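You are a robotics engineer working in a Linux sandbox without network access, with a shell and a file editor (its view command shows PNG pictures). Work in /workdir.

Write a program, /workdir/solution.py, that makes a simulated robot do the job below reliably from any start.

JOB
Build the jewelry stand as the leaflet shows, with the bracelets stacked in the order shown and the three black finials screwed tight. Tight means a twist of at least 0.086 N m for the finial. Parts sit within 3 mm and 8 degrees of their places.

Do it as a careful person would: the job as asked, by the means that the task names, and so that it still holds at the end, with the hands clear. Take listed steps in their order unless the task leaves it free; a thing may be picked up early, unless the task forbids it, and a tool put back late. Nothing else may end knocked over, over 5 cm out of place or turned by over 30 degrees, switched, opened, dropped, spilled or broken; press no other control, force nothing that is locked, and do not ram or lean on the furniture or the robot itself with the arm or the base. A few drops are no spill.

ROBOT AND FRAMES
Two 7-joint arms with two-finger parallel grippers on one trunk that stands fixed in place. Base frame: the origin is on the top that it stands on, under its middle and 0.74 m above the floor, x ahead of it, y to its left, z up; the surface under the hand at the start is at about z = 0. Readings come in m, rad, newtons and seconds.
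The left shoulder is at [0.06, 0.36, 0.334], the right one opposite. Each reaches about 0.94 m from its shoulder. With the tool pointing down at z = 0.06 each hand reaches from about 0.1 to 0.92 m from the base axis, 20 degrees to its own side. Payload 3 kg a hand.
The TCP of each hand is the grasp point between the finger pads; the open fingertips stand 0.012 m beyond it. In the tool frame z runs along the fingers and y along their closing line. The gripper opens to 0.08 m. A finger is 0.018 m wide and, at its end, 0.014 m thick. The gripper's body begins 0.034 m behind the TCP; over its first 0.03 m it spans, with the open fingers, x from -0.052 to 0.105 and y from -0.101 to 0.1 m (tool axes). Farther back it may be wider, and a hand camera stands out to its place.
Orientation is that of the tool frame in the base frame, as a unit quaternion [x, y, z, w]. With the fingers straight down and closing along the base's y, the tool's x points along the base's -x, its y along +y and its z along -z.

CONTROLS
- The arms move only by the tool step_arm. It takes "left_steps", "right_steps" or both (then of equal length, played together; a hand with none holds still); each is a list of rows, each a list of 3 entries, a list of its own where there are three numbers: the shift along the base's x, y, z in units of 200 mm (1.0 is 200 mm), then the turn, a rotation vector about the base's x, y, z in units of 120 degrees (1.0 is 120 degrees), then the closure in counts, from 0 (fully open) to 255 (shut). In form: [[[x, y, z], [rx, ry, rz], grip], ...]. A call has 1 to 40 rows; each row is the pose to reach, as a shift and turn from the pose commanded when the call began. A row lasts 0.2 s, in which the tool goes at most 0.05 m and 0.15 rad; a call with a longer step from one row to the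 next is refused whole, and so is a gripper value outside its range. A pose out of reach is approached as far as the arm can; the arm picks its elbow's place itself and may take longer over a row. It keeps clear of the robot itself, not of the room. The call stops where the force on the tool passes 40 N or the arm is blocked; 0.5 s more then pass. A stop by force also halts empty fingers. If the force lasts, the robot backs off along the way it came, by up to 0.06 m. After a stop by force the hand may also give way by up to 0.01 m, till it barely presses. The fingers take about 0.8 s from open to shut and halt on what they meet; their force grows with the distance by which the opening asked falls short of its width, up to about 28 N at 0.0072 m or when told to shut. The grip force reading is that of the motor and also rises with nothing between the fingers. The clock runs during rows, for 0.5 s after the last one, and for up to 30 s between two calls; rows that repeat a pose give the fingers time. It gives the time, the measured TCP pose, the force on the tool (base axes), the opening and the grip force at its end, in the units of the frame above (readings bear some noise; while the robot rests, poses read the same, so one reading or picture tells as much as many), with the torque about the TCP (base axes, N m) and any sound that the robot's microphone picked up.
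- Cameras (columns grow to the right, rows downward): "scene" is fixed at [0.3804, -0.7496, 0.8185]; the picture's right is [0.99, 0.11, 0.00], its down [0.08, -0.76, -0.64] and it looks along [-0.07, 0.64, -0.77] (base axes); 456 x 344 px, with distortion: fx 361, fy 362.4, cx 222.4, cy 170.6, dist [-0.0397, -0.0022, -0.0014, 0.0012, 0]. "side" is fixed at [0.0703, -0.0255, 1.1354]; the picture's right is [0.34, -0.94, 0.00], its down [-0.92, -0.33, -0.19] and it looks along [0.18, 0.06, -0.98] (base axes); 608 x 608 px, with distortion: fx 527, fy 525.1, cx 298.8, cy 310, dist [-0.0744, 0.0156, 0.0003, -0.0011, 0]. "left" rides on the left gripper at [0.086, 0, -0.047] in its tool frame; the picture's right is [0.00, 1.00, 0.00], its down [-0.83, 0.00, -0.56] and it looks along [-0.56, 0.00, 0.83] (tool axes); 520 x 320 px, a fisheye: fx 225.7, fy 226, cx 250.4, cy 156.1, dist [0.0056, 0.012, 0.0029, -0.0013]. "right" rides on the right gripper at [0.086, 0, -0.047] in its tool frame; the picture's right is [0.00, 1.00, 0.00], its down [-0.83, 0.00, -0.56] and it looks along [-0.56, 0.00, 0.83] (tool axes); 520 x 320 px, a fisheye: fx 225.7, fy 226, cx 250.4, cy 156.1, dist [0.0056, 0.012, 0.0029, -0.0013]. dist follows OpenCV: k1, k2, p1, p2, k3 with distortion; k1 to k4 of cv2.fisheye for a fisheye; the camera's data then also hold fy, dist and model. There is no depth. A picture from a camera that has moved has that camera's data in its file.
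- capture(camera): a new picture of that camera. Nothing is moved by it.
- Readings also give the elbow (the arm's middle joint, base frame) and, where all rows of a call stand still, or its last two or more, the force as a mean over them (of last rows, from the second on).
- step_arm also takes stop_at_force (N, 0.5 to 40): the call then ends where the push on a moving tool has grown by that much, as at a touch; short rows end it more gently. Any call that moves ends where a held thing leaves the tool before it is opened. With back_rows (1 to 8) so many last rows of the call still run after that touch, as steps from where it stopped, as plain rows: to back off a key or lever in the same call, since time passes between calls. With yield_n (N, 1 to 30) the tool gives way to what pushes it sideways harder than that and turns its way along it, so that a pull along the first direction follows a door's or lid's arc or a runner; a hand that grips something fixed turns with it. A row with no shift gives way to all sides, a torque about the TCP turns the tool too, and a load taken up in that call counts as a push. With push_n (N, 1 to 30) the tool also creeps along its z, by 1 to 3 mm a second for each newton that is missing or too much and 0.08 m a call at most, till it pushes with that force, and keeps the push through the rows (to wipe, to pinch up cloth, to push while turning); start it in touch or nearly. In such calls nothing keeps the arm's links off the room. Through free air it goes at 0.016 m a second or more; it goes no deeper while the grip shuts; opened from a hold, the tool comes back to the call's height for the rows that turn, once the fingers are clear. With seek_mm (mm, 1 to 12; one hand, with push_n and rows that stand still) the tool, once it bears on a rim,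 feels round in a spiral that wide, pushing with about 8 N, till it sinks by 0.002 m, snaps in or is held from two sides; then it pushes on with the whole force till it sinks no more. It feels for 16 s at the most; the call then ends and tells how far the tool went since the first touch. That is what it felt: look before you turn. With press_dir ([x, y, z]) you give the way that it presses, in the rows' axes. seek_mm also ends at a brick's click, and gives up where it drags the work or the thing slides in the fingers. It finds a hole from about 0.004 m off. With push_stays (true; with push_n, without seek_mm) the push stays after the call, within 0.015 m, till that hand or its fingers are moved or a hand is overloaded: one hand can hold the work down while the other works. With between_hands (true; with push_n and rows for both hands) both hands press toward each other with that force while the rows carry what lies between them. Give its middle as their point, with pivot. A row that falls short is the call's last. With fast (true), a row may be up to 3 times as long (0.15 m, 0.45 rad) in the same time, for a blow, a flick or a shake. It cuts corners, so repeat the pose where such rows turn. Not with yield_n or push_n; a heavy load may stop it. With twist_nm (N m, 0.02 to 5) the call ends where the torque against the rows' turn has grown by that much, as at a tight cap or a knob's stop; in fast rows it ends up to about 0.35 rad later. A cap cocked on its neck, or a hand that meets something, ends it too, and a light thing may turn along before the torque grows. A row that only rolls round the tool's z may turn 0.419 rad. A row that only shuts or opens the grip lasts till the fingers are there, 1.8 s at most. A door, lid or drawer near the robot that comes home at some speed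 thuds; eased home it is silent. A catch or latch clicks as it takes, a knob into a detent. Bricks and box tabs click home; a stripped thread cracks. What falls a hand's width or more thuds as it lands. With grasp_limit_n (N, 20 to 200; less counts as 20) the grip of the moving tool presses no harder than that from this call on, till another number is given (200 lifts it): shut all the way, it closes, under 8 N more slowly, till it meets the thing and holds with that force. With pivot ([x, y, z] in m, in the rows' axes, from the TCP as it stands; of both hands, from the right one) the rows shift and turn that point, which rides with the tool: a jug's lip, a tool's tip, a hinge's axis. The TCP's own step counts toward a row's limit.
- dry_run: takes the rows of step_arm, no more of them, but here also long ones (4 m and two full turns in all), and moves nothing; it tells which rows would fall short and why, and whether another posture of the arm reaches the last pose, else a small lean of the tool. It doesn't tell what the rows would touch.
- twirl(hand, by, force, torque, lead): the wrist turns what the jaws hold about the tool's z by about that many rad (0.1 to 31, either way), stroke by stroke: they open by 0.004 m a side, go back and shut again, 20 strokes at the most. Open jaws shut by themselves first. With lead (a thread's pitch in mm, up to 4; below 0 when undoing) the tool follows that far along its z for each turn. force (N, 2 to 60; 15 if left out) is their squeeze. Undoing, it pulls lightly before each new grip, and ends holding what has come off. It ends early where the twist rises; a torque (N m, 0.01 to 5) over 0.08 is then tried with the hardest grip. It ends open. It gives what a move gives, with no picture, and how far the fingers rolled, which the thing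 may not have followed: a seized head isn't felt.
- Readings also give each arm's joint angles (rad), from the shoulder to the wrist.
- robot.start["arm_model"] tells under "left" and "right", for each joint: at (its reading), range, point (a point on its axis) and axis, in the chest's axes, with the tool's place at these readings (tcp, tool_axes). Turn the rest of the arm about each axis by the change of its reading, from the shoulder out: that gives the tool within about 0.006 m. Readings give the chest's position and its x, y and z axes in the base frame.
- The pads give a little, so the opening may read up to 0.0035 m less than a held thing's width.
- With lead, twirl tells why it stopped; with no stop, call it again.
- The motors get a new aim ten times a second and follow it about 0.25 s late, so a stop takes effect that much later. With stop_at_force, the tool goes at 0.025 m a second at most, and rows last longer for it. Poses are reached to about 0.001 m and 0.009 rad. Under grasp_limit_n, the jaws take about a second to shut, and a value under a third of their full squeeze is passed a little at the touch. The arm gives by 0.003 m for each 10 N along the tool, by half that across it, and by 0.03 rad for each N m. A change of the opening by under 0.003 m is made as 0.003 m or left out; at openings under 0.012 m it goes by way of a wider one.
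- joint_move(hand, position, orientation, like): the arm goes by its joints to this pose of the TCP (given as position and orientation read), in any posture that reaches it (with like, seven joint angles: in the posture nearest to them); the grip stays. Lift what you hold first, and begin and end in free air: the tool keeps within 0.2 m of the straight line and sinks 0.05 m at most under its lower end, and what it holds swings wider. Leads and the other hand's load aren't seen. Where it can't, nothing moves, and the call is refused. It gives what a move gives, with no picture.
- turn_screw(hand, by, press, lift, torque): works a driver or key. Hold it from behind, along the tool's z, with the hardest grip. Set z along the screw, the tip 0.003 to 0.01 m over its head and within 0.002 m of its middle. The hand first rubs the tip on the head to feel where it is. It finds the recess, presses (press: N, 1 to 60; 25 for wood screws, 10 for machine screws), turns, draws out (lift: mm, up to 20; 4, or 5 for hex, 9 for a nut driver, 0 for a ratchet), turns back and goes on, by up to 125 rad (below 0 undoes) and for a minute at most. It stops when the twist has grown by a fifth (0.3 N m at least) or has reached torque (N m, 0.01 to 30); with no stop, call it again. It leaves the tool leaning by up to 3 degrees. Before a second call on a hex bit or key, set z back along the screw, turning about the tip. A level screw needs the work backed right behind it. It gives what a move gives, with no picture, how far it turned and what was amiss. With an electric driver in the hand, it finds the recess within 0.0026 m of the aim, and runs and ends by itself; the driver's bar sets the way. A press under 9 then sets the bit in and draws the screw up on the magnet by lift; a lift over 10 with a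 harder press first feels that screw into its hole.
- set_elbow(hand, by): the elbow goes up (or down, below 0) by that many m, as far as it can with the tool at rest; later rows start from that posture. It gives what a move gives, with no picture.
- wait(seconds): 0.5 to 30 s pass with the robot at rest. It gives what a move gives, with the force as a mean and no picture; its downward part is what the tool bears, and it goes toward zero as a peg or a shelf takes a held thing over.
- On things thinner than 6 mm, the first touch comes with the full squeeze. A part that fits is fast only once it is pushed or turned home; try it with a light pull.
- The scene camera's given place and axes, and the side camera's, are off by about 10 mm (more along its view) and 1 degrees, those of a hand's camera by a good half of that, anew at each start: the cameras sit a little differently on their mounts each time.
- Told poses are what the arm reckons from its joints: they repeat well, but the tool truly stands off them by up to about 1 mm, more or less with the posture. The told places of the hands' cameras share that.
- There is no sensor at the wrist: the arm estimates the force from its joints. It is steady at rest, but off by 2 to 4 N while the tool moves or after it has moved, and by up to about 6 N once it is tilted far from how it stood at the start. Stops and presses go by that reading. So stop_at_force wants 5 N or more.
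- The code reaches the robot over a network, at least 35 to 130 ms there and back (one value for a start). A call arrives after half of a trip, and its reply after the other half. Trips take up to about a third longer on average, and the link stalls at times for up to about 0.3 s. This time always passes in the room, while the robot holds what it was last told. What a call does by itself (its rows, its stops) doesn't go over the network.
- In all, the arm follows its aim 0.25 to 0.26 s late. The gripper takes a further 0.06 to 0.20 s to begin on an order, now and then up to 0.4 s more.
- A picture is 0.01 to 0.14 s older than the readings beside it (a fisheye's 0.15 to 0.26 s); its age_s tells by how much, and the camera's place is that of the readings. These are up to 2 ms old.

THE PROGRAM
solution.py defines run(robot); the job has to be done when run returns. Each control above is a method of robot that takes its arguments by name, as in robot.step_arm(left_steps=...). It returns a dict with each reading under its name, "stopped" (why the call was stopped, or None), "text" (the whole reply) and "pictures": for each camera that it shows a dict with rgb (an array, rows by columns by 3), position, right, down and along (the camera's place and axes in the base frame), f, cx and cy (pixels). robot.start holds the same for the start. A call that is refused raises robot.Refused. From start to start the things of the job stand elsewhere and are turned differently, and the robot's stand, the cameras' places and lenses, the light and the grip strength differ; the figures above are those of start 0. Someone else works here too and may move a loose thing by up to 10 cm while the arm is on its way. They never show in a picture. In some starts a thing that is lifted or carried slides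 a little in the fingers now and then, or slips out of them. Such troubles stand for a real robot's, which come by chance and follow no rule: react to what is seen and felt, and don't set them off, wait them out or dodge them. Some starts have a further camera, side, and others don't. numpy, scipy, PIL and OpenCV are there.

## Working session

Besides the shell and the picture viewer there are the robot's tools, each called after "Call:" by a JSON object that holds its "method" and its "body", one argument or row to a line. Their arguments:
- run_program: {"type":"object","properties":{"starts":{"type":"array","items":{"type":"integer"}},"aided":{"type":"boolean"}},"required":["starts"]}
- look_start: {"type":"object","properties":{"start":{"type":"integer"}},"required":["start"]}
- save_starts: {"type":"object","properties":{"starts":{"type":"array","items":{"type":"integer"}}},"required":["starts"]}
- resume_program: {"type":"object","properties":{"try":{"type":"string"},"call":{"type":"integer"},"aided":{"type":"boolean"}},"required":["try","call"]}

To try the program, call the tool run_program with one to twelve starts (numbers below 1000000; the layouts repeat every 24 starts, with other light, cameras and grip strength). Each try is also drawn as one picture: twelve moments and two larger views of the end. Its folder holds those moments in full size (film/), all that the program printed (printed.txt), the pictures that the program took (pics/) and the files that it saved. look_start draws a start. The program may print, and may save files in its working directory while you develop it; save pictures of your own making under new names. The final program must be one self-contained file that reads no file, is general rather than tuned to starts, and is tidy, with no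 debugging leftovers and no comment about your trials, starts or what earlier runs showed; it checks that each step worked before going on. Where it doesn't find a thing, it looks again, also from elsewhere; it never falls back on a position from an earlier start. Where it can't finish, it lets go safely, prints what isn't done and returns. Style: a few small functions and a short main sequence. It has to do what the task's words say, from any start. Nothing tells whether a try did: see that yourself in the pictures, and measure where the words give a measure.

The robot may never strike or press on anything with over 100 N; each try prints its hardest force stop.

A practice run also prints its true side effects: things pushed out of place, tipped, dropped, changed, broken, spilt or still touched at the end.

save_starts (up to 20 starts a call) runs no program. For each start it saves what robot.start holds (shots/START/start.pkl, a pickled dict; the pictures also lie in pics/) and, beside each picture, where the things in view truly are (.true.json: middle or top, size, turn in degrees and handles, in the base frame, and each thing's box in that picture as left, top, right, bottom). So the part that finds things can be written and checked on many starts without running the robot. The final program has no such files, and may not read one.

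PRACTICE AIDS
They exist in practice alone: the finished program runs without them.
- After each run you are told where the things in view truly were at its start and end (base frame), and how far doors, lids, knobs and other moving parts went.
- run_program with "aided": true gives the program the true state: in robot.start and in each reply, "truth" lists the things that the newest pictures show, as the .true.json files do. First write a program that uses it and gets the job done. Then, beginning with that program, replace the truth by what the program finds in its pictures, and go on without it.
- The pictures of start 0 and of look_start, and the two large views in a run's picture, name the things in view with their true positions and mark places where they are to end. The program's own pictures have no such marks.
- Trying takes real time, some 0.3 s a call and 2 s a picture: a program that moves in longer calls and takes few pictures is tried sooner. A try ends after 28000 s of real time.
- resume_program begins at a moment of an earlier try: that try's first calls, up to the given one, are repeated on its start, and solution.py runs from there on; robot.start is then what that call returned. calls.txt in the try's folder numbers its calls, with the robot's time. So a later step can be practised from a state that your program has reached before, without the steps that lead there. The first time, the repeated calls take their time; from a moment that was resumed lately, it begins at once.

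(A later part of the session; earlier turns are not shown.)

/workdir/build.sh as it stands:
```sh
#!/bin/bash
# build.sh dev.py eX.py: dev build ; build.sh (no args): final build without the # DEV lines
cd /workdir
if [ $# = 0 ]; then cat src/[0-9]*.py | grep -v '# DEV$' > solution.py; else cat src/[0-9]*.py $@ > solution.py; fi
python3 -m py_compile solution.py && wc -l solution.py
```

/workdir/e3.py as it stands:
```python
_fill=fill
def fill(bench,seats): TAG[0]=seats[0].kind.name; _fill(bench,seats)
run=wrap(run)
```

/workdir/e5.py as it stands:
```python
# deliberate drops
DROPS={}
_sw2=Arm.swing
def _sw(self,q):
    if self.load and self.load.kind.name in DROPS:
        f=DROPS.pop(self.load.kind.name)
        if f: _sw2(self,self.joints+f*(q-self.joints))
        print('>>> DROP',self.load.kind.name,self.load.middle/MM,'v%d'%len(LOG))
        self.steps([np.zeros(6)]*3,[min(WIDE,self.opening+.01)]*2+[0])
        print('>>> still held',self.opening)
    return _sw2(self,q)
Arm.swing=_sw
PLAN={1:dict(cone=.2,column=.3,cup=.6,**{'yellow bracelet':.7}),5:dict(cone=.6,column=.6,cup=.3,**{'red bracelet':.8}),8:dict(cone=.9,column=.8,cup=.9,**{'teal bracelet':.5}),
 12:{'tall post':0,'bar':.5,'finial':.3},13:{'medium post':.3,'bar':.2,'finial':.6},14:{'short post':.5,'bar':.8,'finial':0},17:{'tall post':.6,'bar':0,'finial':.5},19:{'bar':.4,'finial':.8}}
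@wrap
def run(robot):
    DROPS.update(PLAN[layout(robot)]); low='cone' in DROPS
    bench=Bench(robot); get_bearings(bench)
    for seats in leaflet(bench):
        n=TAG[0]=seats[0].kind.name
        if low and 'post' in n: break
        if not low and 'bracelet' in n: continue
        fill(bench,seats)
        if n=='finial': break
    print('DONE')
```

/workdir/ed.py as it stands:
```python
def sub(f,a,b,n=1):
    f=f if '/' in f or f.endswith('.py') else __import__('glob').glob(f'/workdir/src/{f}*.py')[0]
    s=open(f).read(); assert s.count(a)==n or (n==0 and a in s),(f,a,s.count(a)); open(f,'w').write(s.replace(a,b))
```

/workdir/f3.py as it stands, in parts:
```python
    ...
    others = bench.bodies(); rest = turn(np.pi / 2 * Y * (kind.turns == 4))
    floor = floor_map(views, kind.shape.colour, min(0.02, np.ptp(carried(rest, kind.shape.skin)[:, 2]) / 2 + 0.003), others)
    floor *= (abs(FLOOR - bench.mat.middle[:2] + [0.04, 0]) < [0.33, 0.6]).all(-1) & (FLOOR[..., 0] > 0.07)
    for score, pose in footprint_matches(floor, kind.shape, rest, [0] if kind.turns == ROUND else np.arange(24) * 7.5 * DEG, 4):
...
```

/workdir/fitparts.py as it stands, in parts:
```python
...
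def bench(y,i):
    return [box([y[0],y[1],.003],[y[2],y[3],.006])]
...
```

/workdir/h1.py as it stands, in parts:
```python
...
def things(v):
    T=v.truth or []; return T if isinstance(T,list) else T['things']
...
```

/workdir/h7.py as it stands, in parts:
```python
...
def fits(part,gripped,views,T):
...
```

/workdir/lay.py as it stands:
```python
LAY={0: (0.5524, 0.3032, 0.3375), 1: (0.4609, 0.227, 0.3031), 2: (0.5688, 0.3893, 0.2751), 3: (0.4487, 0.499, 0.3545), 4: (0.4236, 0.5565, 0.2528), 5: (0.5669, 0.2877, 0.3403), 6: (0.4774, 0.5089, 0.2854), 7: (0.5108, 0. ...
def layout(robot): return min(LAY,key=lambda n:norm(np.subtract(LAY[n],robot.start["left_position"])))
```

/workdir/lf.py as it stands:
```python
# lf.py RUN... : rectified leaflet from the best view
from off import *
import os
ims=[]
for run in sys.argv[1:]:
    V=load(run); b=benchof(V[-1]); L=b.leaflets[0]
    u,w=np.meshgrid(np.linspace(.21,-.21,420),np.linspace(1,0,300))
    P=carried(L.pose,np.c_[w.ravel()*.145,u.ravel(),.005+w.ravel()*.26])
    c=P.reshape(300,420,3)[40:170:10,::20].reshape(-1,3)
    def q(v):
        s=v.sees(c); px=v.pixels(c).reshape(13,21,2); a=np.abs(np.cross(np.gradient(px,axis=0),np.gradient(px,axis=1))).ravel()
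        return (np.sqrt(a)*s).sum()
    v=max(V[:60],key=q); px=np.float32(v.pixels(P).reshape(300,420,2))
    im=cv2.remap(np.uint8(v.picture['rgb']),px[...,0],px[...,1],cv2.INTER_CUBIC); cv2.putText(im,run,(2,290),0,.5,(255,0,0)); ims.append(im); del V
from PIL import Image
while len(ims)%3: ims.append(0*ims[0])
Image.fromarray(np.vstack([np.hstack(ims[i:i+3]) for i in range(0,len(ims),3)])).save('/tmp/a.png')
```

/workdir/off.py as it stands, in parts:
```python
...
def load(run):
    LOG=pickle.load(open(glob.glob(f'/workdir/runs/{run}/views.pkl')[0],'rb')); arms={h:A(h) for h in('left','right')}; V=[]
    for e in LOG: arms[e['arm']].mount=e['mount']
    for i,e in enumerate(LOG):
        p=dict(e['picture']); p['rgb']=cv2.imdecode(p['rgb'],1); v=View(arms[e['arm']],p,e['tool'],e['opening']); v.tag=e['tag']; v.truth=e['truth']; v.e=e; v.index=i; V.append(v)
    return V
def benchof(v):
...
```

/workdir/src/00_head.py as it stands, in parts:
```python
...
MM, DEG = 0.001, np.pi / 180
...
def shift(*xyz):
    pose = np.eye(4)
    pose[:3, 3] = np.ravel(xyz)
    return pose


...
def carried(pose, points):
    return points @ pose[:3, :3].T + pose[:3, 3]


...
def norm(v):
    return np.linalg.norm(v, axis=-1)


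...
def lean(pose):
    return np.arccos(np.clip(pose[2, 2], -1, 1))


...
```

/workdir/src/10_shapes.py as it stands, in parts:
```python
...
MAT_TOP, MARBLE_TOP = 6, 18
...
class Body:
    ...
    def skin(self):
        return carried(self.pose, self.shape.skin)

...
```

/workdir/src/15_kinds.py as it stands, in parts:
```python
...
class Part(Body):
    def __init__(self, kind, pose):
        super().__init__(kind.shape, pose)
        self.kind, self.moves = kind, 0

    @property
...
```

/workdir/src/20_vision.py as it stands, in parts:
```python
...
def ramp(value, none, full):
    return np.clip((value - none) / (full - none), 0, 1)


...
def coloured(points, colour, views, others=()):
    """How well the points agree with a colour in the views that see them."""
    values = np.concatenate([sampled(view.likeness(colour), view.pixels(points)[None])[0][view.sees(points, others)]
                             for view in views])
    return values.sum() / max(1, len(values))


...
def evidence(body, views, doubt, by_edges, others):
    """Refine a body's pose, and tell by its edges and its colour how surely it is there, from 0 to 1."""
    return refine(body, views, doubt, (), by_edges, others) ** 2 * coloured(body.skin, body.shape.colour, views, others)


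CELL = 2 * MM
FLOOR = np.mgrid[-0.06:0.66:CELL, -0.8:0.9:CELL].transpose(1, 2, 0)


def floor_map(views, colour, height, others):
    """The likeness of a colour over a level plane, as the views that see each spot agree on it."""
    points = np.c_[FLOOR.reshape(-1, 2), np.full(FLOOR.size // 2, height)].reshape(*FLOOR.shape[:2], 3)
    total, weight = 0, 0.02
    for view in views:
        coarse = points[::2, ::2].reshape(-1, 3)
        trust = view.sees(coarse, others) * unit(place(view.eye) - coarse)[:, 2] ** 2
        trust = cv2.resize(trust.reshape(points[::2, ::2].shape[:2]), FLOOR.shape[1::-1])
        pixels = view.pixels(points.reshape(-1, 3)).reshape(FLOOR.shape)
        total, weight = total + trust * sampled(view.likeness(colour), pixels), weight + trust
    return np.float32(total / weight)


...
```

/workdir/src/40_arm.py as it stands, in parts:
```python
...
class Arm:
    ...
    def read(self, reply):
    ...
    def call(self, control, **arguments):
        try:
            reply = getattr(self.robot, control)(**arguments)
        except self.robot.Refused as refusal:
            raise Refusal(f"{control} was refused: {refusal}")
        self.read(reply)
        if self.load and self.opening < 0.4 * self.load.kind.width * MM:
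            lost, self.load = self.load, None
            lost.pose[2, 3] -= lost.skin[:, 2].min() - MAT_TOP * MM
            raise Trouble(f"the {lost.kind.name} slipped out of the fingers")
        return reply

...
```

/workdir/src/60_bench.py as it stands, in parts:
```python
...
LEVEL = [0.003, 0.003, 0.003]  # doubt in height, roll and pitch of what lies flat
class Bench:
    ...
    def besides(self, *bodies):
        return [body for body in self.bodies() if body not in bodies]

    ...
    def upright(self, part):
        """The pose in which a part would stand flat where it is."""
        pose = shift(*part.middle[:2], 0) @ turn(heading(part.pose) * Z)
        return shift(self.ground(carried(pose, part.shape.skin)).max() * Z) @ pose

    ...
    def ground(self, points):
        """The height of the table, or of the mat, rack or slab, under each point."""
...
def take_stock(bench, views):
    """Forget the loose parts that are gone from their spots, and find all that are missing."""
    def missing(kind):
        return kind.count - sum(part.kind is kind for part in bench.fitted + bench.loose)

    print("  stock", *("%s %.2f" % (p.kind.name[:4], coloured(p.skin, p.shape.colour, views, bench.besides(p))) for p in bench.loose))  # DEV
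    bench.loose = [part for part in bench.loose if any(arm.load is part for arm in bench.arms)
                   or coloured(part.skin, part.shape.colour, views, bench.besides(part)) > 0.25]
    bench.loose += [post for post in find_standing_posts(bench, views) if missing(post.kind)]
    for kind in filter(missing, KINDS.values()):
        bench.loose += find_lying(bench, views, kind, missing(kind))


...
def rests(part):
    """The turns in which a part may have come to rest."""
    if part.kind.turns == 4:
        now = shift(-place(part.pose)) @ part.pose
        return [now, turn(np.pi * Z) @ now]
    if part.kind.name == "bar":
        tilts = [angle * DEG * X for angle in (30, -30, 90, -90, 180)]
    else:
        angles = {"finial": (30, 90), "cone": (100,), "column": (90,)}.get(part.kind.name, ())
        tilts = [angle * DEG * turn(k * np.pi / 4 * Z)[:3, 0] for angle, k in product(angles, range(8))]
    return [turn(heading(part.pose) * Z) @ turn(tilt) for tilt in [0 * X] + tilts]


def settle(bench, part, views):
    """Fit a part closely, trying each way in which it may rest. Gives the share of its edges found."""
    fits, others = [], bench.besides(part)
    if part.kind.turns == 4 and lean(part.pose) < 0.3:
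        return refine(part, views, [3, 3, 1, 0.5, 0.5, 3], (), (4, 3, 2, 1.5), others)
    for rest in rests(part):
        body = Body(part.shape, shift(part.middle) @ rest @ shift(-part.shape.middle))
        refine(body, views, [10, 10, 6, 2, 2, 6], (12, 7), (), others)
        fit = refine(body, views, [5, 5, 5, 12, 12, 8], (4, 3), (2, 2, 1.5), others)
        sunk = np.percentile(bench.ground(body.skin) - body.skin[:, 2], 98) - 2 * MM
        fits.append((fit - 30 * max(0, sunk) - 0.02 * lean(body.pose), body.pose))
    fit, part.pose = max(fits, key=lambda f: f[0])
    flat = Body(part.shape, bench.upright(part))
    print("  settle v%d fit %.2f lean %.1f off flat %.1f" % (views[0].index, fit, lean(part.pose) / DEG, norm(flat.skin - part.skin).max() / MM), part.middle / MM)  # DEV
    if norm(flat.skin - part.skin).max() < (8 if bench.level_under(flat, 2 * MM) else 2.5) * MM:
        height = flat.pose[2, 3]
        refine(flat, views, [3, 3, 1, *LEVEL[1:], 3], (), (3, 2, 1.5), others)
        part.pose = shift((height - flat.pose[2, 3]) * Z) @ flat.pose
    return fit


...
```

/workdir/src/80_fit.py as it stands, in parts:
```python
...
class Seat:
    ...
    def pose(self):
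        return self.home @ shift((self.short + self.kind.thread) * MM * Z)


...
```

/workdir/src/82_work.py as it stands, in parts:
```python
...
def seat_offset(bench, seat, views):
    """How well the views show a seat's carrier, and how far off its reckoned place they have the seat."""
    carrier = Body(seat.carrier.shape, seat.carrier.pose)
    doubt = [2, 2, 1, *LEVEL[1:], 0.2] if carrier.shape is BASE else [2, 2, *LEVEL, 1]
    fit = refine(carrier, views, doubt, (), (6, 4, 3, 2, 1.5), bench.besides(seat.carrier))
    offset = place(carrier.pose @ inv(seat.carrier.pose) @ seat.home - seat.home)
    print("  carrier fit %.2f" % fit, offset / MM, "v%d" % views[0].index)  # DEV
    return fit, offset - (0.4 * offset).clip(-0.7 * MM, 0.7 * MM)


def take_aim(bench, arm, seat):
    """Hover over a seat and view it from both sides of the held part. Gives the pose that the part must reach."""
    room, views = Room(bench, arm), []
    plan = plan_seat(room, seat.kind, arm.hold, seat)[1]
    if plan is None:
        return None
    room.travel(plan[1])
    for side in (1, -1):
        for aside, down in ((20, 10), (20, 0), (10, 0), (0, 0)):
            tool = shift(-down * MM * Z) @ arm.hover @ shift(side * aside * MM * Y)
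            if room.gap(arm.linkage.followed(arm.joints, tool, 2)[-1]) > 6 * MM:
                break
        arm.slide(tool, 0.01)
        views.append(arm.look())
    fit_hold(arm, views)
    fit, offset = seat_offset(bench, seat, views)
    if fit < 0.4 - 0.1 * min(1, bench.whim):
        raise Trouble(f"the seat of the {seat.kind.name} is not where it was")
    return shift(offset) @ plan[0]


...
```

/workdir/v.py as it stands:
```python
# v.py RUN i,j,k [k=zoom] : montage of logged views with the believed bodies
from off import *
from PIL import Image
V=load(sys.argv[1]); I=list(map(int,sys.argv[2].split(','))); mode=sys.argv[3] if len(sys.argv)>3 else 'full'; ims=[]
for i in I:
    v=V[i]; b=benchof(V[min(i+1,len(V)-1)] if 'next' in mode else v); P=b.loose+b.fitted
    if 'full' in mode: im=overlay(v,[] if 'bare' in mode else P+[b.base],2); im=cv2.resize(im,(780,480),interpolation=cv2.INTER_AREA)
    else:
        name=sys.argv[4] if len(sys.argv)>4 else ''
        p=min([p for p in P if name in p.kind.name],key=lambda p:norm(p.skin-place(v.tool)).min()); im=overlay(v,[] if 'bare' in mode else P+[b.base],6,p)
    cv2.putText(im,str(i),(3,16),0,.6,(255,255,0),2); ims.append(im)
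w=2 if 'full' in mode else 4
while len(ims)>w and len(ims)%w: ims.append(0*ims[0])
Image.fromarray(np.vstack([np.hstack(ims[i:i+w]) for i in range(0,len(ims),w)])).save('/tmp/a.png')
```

View /tmp/a.png

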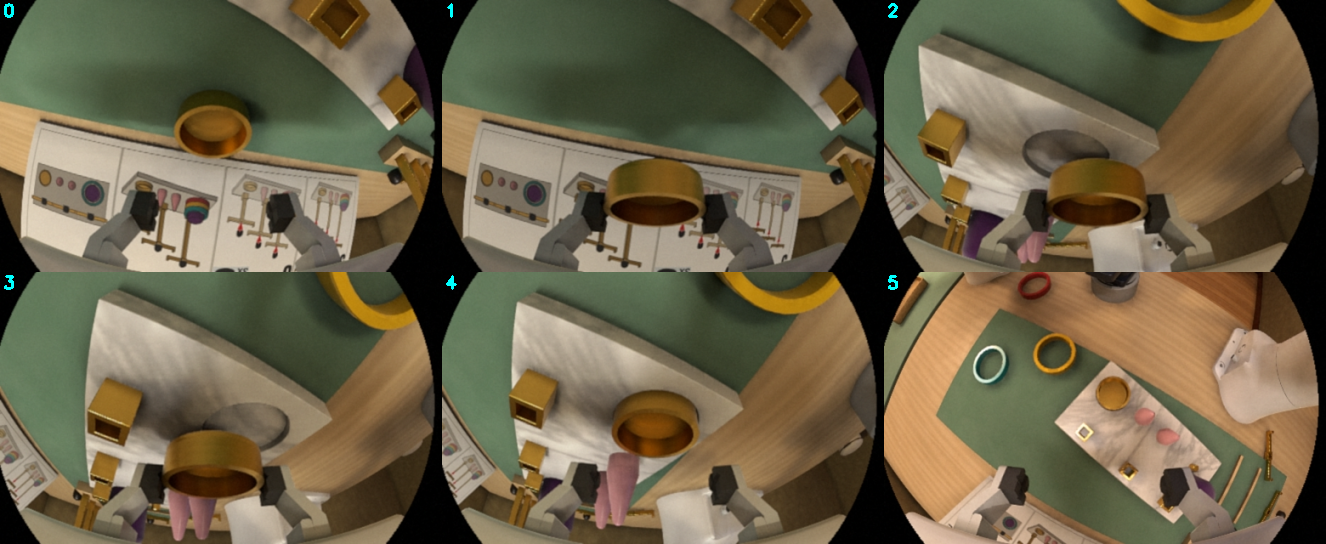

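```bash
cd /workdir && python3 - <<'E'
from ed import *
sub('20','''FLOOR = np.mgrid[-0.06:0.66:CELL, -0.8:0.9:CELL].transpose(1, 2, 0)''','''FLOOR = np.mgrid[-0.06:0.66:CELL, -0.8:0.9:CELL].transpose(1, 2, 0)
FLOOR_POINTS = FLOOR @ [X, Y]''')
sub('20','''over a level plane, as the views''','''at a height over the table, as the views''')
sub('20','''    points = np.c_[FLOOR.reshape(-1, 2), np.full(FLOOR.size // 2, height)].reshape(*FLOOR.shape[:2], 3)''','''    points = FLOOR_POINTS + np.multiply.outer(height, Z)''')
sub('60','''    floor = floor_map(views, kind.shape.colour, min(0.02, np.ptp(carried(rest, kind.shape.skin)[:, 2]) / 2 + 0.003), others)
''','''    height = min(0.02, np.ptp(carried(rest, kind.shape.skin)[:, 2]) / 2 + 0.003)
    floor = floor_map(views, kind.shape.colour, height + 0.02 * (bench.ground(FLOOR_POINTS) > 0.02), others)
''')
sub('60','''        sunk = np.percentile(bench.ground(body.skin) - body.skin[:, 2], 98) - 2 * MM
        fits.append((fit - 30 * max(0, sunk) - 0.02 * lean(body.pose), body.pose))
''','''        afloat = np.percentile(body.skin[:, 2] - bench.ground(body.skin), 2)
        unlikely = 30 * max(0, -afloat - 2 * MM) + 0.1 * ramp(afloat, 3 * MM, 8 * MM) + 0.02 * lean(body.pose)
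        fits.append((fit - unlikely, body.pose))
''')
sub('82','''    if fit < 0.4 - 0.1 * min(1, bench.whim):''','''    if 0 < fit < 0.4 - 0.15 * bench.whim:''')
sub('82','''    return fit, offset - (0.4 * offset).clip(-0.7 * MM, 0.7 * MM)''','''    return fit, (offset - (0.4 * offset).clip(-0.7 * MM, 0.7 * MM)) * (fit > 0.35)''')
sub('f3.py','''min(0.02, np.ptp(carried(rest, kind.shape.skin)[:, 2]) / 2 + 0.003), others)''','''min(0.02, np.ptp(carried(rest, kind.shape.skin)[:, 2]) / 2 + 0.003)+0.02 * (bench.ground(FLOOR_POINTS) > 0.02), others)''')
E
python3 f3.py 023_start8 column 81 87; python3 f3.py 023_start5 cone 22 58;  grep -v '^ *$' runs/023_start1/printed.txt | tr -s ' ' | sed -n "/DROP column/,\$p" | grep -v -E "base gain|carrier|hold" | sed -E 's/tall [0-9.]+ medi [0-9.]+ shor [0-9.]+//;s/red .*fini [0-9.]+//' | cut -c1-100 | head -44; grep -E "##" runs/023_start5/printed.txt | grep -v "left the tool" | sed -E 's/right joints allow[^|]*//' | cut -c1-200;  python3 v.py 023_start5 55,56,88,89 crop cone
```

```text
had []
{('bracelet column', 0.298, 0.3, 0.06, 0)}
  0.68 0.50 0.83 [300.  302.   59.6] [298.5 299.6  59. ]
  0.31 0.04 0.29 [300.  266.   59.6] [306.7 269.4  59.5]
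  0.07 0.08 0.26 [296.  338.   59.6] [297.2 329.1  58.9]
  0.02 0.02 0.18 [298. 374.  42.] [301.4 373.9  41.3]
had []
{('bracelet column', 0.298, 0.3, 0.06, 0)}
  0.70 0.54 0.87 [300.  302.   59.6] [298.4 299.6  59.1]
  0.31 0.05 0.27 [302.  266.   59.6] [307.1 266.2  59.1]
  0.06 0.03 0.25 [304. 338.  42.] [305.4 332.4  43. ]
  0.04 0.00 0.21 [324. 372.  42.] [324.2 371.2  41.1]
had [array([368.5, -32.3,  35. ]), array([ 308.6, -223.6,   35.7])]
{('ring cone', 0.308, -0.224, 0.035, 0), ('ring cone', 0.353, -0.031, 0.053, 0)}
  0.78 0.61 0.80 [354.  -30.   52.9] [353.2 -30.6  53.8]
  0.78 0.56 0.81 [ 308. -224.   35.] [ 308.7 -224.    35.5]
  0.17 0.51 0.65 [358.  -54.   52.9] [354.8 -32.8  49.6]
  0.14 0.32 0.48 [ 310. -248.   35.] [ 311.  -234.5   26.5]
had [array([367.9, -32.7,  30.9])]
{('ring cone', 0.314, -0.086, 0.053, 0), ('ring cone', 0.353, -0.031, 0.053, 0)}
  0.72 0.70 0.90 [352.  -30.   52.9] [353.8 -30.7  53.1]
  0.29 0.80 0.88 [314.  -84.   52.9] [314.7 -85.4  52.7]
  0.19 0.45 0.43 [436. -34.  35.] [438.3 -35.4  45. ]
  0.18 0.18 0.50 [ 194. -384.   29.] [ 198.8 -383.2   32.2]
>>> DROP column [ 434.18 -123.5 97.05] v39
Trying again: the column slipped out of the fingers.
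 stock  colu 0.69 cone 0.65 cup 0.70 
Trying again: no cup is in sight and within reach.
 stock  colu 0.72 cone 0.63 
cone right [ 373.71 -211.87 35.07]
 settle v51 fit 0.92 lean 0.4 off flat 0.2 [ 373.78 -211.23 34.98]
 hover v53 sure 0.73 pitch -0
 gripped [ 0. 0.14 0.5 -0.14 -0.18 0.04] [1.7 0. 1.5] 0.0262 True
 peck left 0.6 [-0.4 0.2 1. ] [ 0.43 0.13 0.62 0.32 -0.08 -0.05]
 seated v57 sure 0.65 [ 0.19 0.22 0.37 -0.2 -0.37 0.09] cone(314,-38,53 y28 t0)
column right [ 434.38 -123.7 42.08]
 settle v58 fit 0.83 lean 0.3 off flat 1.0 [ 434.1 -123.27 59.66]
 hover v60 sure 0.46 pitch -0
 gripped [-0.44 0.72 0.52 0.12 -0.23 -0.02] [ 0.5 0.1 -1.3] 0.0532 True
 peck left 0.7 [ 1.7 -2.5 0.4] [-0.27 -0.05 0.7 -0.14 -0.09 0.04]
 seated v64 sure 0.50 [-0.23 -0.13 0.58 -0.02 0.01 -1.7 ] column(320,38,60 y-80 t0)
cup right [ 462.79 -124.79 13.83]
 settle v65 fit 0.85 lean 0.2 off flat 0.4 [ 462.84 -124.63 14.68]
 hover v67 sure 0.77 pitch 12
 gripped [-0.06 -0.08 0.2 0.04 0.06 0.04] [-0.1 -0.2 0.8] 0.0533 True
>>> DROP cup [ 409.98 -110.59 100.85] v69
Trying again: the cup slipped out of the fingers.
 stock   cup 0.60
Trying again: no cup is in sight and within reach.
 stock  
cup right [ 429.82 -104.37 18.41]
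 settle v81 fit 0.09 lean 9.0 off flat 18.5 [ 431.77 -104.84 17.78]
Trying again: the cup is not where it was.
 stock  
cup right [ 429.71 -106.16 18.76]
 settle v89 fit 0.11 lean 12.3 off flat 19.1 [ 431.72 -104.77 18.76]
Trying again: the cup is not where it was.
 stock  
cup left [ 429.31 -105.18 17.38]
 settle v97 fit 0.16 lean 7.8 off flat 17.2 [ 430.03 -104.46 18.39]
Trying again: the cup is not where it was.
 stock  
cup left [ 429.14 -105.14 17.72]
 settle v105 fit 0.85 lean 26.9 off flat 18.6 [ 432.56 -105.18 26.51]
 hover v107 sure 0.68 pitch 12
 gripped [ 0.24 0.08 -0.31 -0.16 0.06 -0.09] [ 1.4 -1.9 -0.1] 0.0534 False
 set down [405.95 474.36 14.1 ] lean 0 -1.220481321391506
cup left [405.95 474.36 9. ]
```

View /tmp/a.png

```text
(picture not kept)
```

```bash
cd /workdir && python3 - <<'E'
from ed import *
sub('15','''        self.kind, self.moves = kind, 0
''','''        self.kind, self.moves, self.fallen = kind, 0, False
''')
sub('40','''            lost.pose[2, 3] -= lost.skin[:, 2].min() - MAT_TOP * MM
''','''            lost.pose, lost.fallen = shift((MAT_TOP * MM - lost.skin[:, 2].min()) * Z) @ lost.pose, True
''')
sub('60','''    print("  stock",''','''    def stays(part):
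        if part.fallen:
            part.pose, part.fallen = bench.upright(part), False
            return evidence(part, views, [3, 3, *LEVEL, 3], (3, 2, 1.5), bench.besides(part)) > 0.2
        held = any(arm.load is part for arm in bench.arms)
        return held or coloured(part.skin, part.shape.colour, views, bench.besides(part)) > 0.25

    print("  stock",''')
sub('60','''    bench.loose = [part for part in bench.loose if any(arm.load is part for arm in bench.arms)
                   or coloured(part.skin, part.shape.colour, views, bench.besides(part)) > 0.25]
''','''    bench.loose = list(filter(stays, bench.loose))
''')
sub('60','''"column": (90,)}.get(part.kind.name, ())''','''"column": (90,)}.get(part.kind.name, (25,))''')
E
cat > s5.py <<'E'
# fallen parts: evidence of the straight-down guess
from h1 import *
for run in sys.argv[1:]:
    V=load(run)
    for k,at,i in re.findall(r'DROP ([a-z ]+) \[(.*)\] v(\d+)',open(f'runs/{run}/printed.txt').read()):
        i=int(i); views=V[i:i+6]; b=benchof(views[0]); at=np.array(at.split(),float)*MM; b.arms=[]
        p=min((p for p in b.loose if p.kind.name==k),key=lambda p:norm((p.middle-at)[:2])); p.pose=b.upright(p); p.fallen=True
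        e=evidence(Body(p.shape,p.pose), views, [3, 3, *LEVEL, 3], (3, 2, 1.5), b.besides(p)); old=list(b.loose); old.remove(p)
        import io,contextlib
        with contextlib.redirect_stdout(io.StringIO()): take_stock(b,views)
        new=[q for q in b.loose if q not in old and q.kind is p.kind]
        T={(*np.round(np.array(t['centre'])*1000).astype(int).tolist(),t['tilt']) for v in views for t in things(v) if k.split()[-1]==t['name'].split()[-1]}
        print(run[9:],k,'%.2f'%e,p.middle/MM,'kept' if p in new else [q.middle/MM for q in new],new and min(T,key=lambda t:norm(t[:3]-new[0].middle/MM)))
    del V
E
python3 s5.py 023_start{1,5,8,12,13,14,17,19}
```

```text
1 cone 0.41 [ 374.3 -211.9   35. ] kept (375, -211, 35, 0)
1 column 0.38 [ 435.4 -123.2   58.9] kept (435, -123, 60, 0)
1 cup 0.05 [ 410.8 -110.4   31.9] [array([ 429.9, -105.3,   16.6])] (433, -105, 26, 27)
1 yellow bracelet 0.03 [322.1 -63.   30.9] [] []
5 cone 0.06 [368.1 -32.9  52.9] [array([353.2, -30.6,  53.8])] (353, -31, 53, 0)
5 column 0.01 [400.3 -50.8  59.9] [array([447.8, -55.6,  49.6])] (460, -50, 33, 90)
5 cup 0.01 [ 423.6 -126.7   32.9] [array([ 475.1, -117.5,   13.9])] (474, -118, 15, 180)
5 red bracelet 0.13 [ 401.6 -302.4   14. ] [array([ 401.8, -301.8,   22.5])] (400, -303, 23, 14)
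8 cone 0.55 [263.7 224.7  52.6] kept (264, 225, 53, 0)
8 column 0.04 [264.3 317.1  59.6] [array([298.2, 298.8,  58.1])] (298, 300, 60, 0)
8 cup 0.43 [414.7 171.3  15. ] kept (415, 172, 15, 0)
12 tall post 0.07 [440.4 205.4 129. ] [array([439.5, 205.5, 111. ])] (441, 205, 111, 0)
12 bar 0.08 [530.4 348.5   9. ] [array([527.5, 347.8,  14.5])] (526, 345, 9, 180)
13 medium post 0.01 [464.5 355.7  91. ] [array([407.7, 358.7,  30.2])] (402, 360, 31, 89)
14 short post 0.21 [476.  240.5  71. ] kept (476, 240, 71, 0)
14 bar 0.08 [474.8 539.5   9. ] [array([479.1, 534.4,  13.3])] (481, 530, 9, 90)
14 finial 0.01 [383.4 495.6  11.5] [array([382.9, 464.5,  10.7])] (339, 504, 12, 0)
17 tall post 0.19 [482.4 299.5 111. ] [array([568.5, 278.1,  15.9])] (483, 299, 111, 0)
17 bar 0.05 [378.3 360.7  23. ] [array([371.3, 359.5,  23.1])] (372, 359, 20, 6)
17 finial 0.02 [466.8 524.9  11.5] [array([453.6, 522. ,  12. ])] (199, 333, 12, 0)
19 bar 0.01 [423.5 213.4  33. ] [array([409.3, 213.7,  13.8])] (409, 212, 15, 0)
19 finial 0.00 [541.1 373.7  11.5] [array([456.2, 497.3,  15. ])] (313, 302, 18, 0)
```

```bash
cd /workdir && python3 - <<'E'
from ed import *
sub('60','bench.besides(part)) > 0.2\n','bench.besides(part)) > 0.15\n')
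E
./build.sh && python3 -m pyflakes solution.py 2>&1 | head; ./build.sh dev.py e3.py; df -h /workdir | tail -1
```

```text
1717 solution.py
python3.13: No module named pyflakes
1794 solution.py
/dev/vda        252G  4.8G   77G   6% /
```

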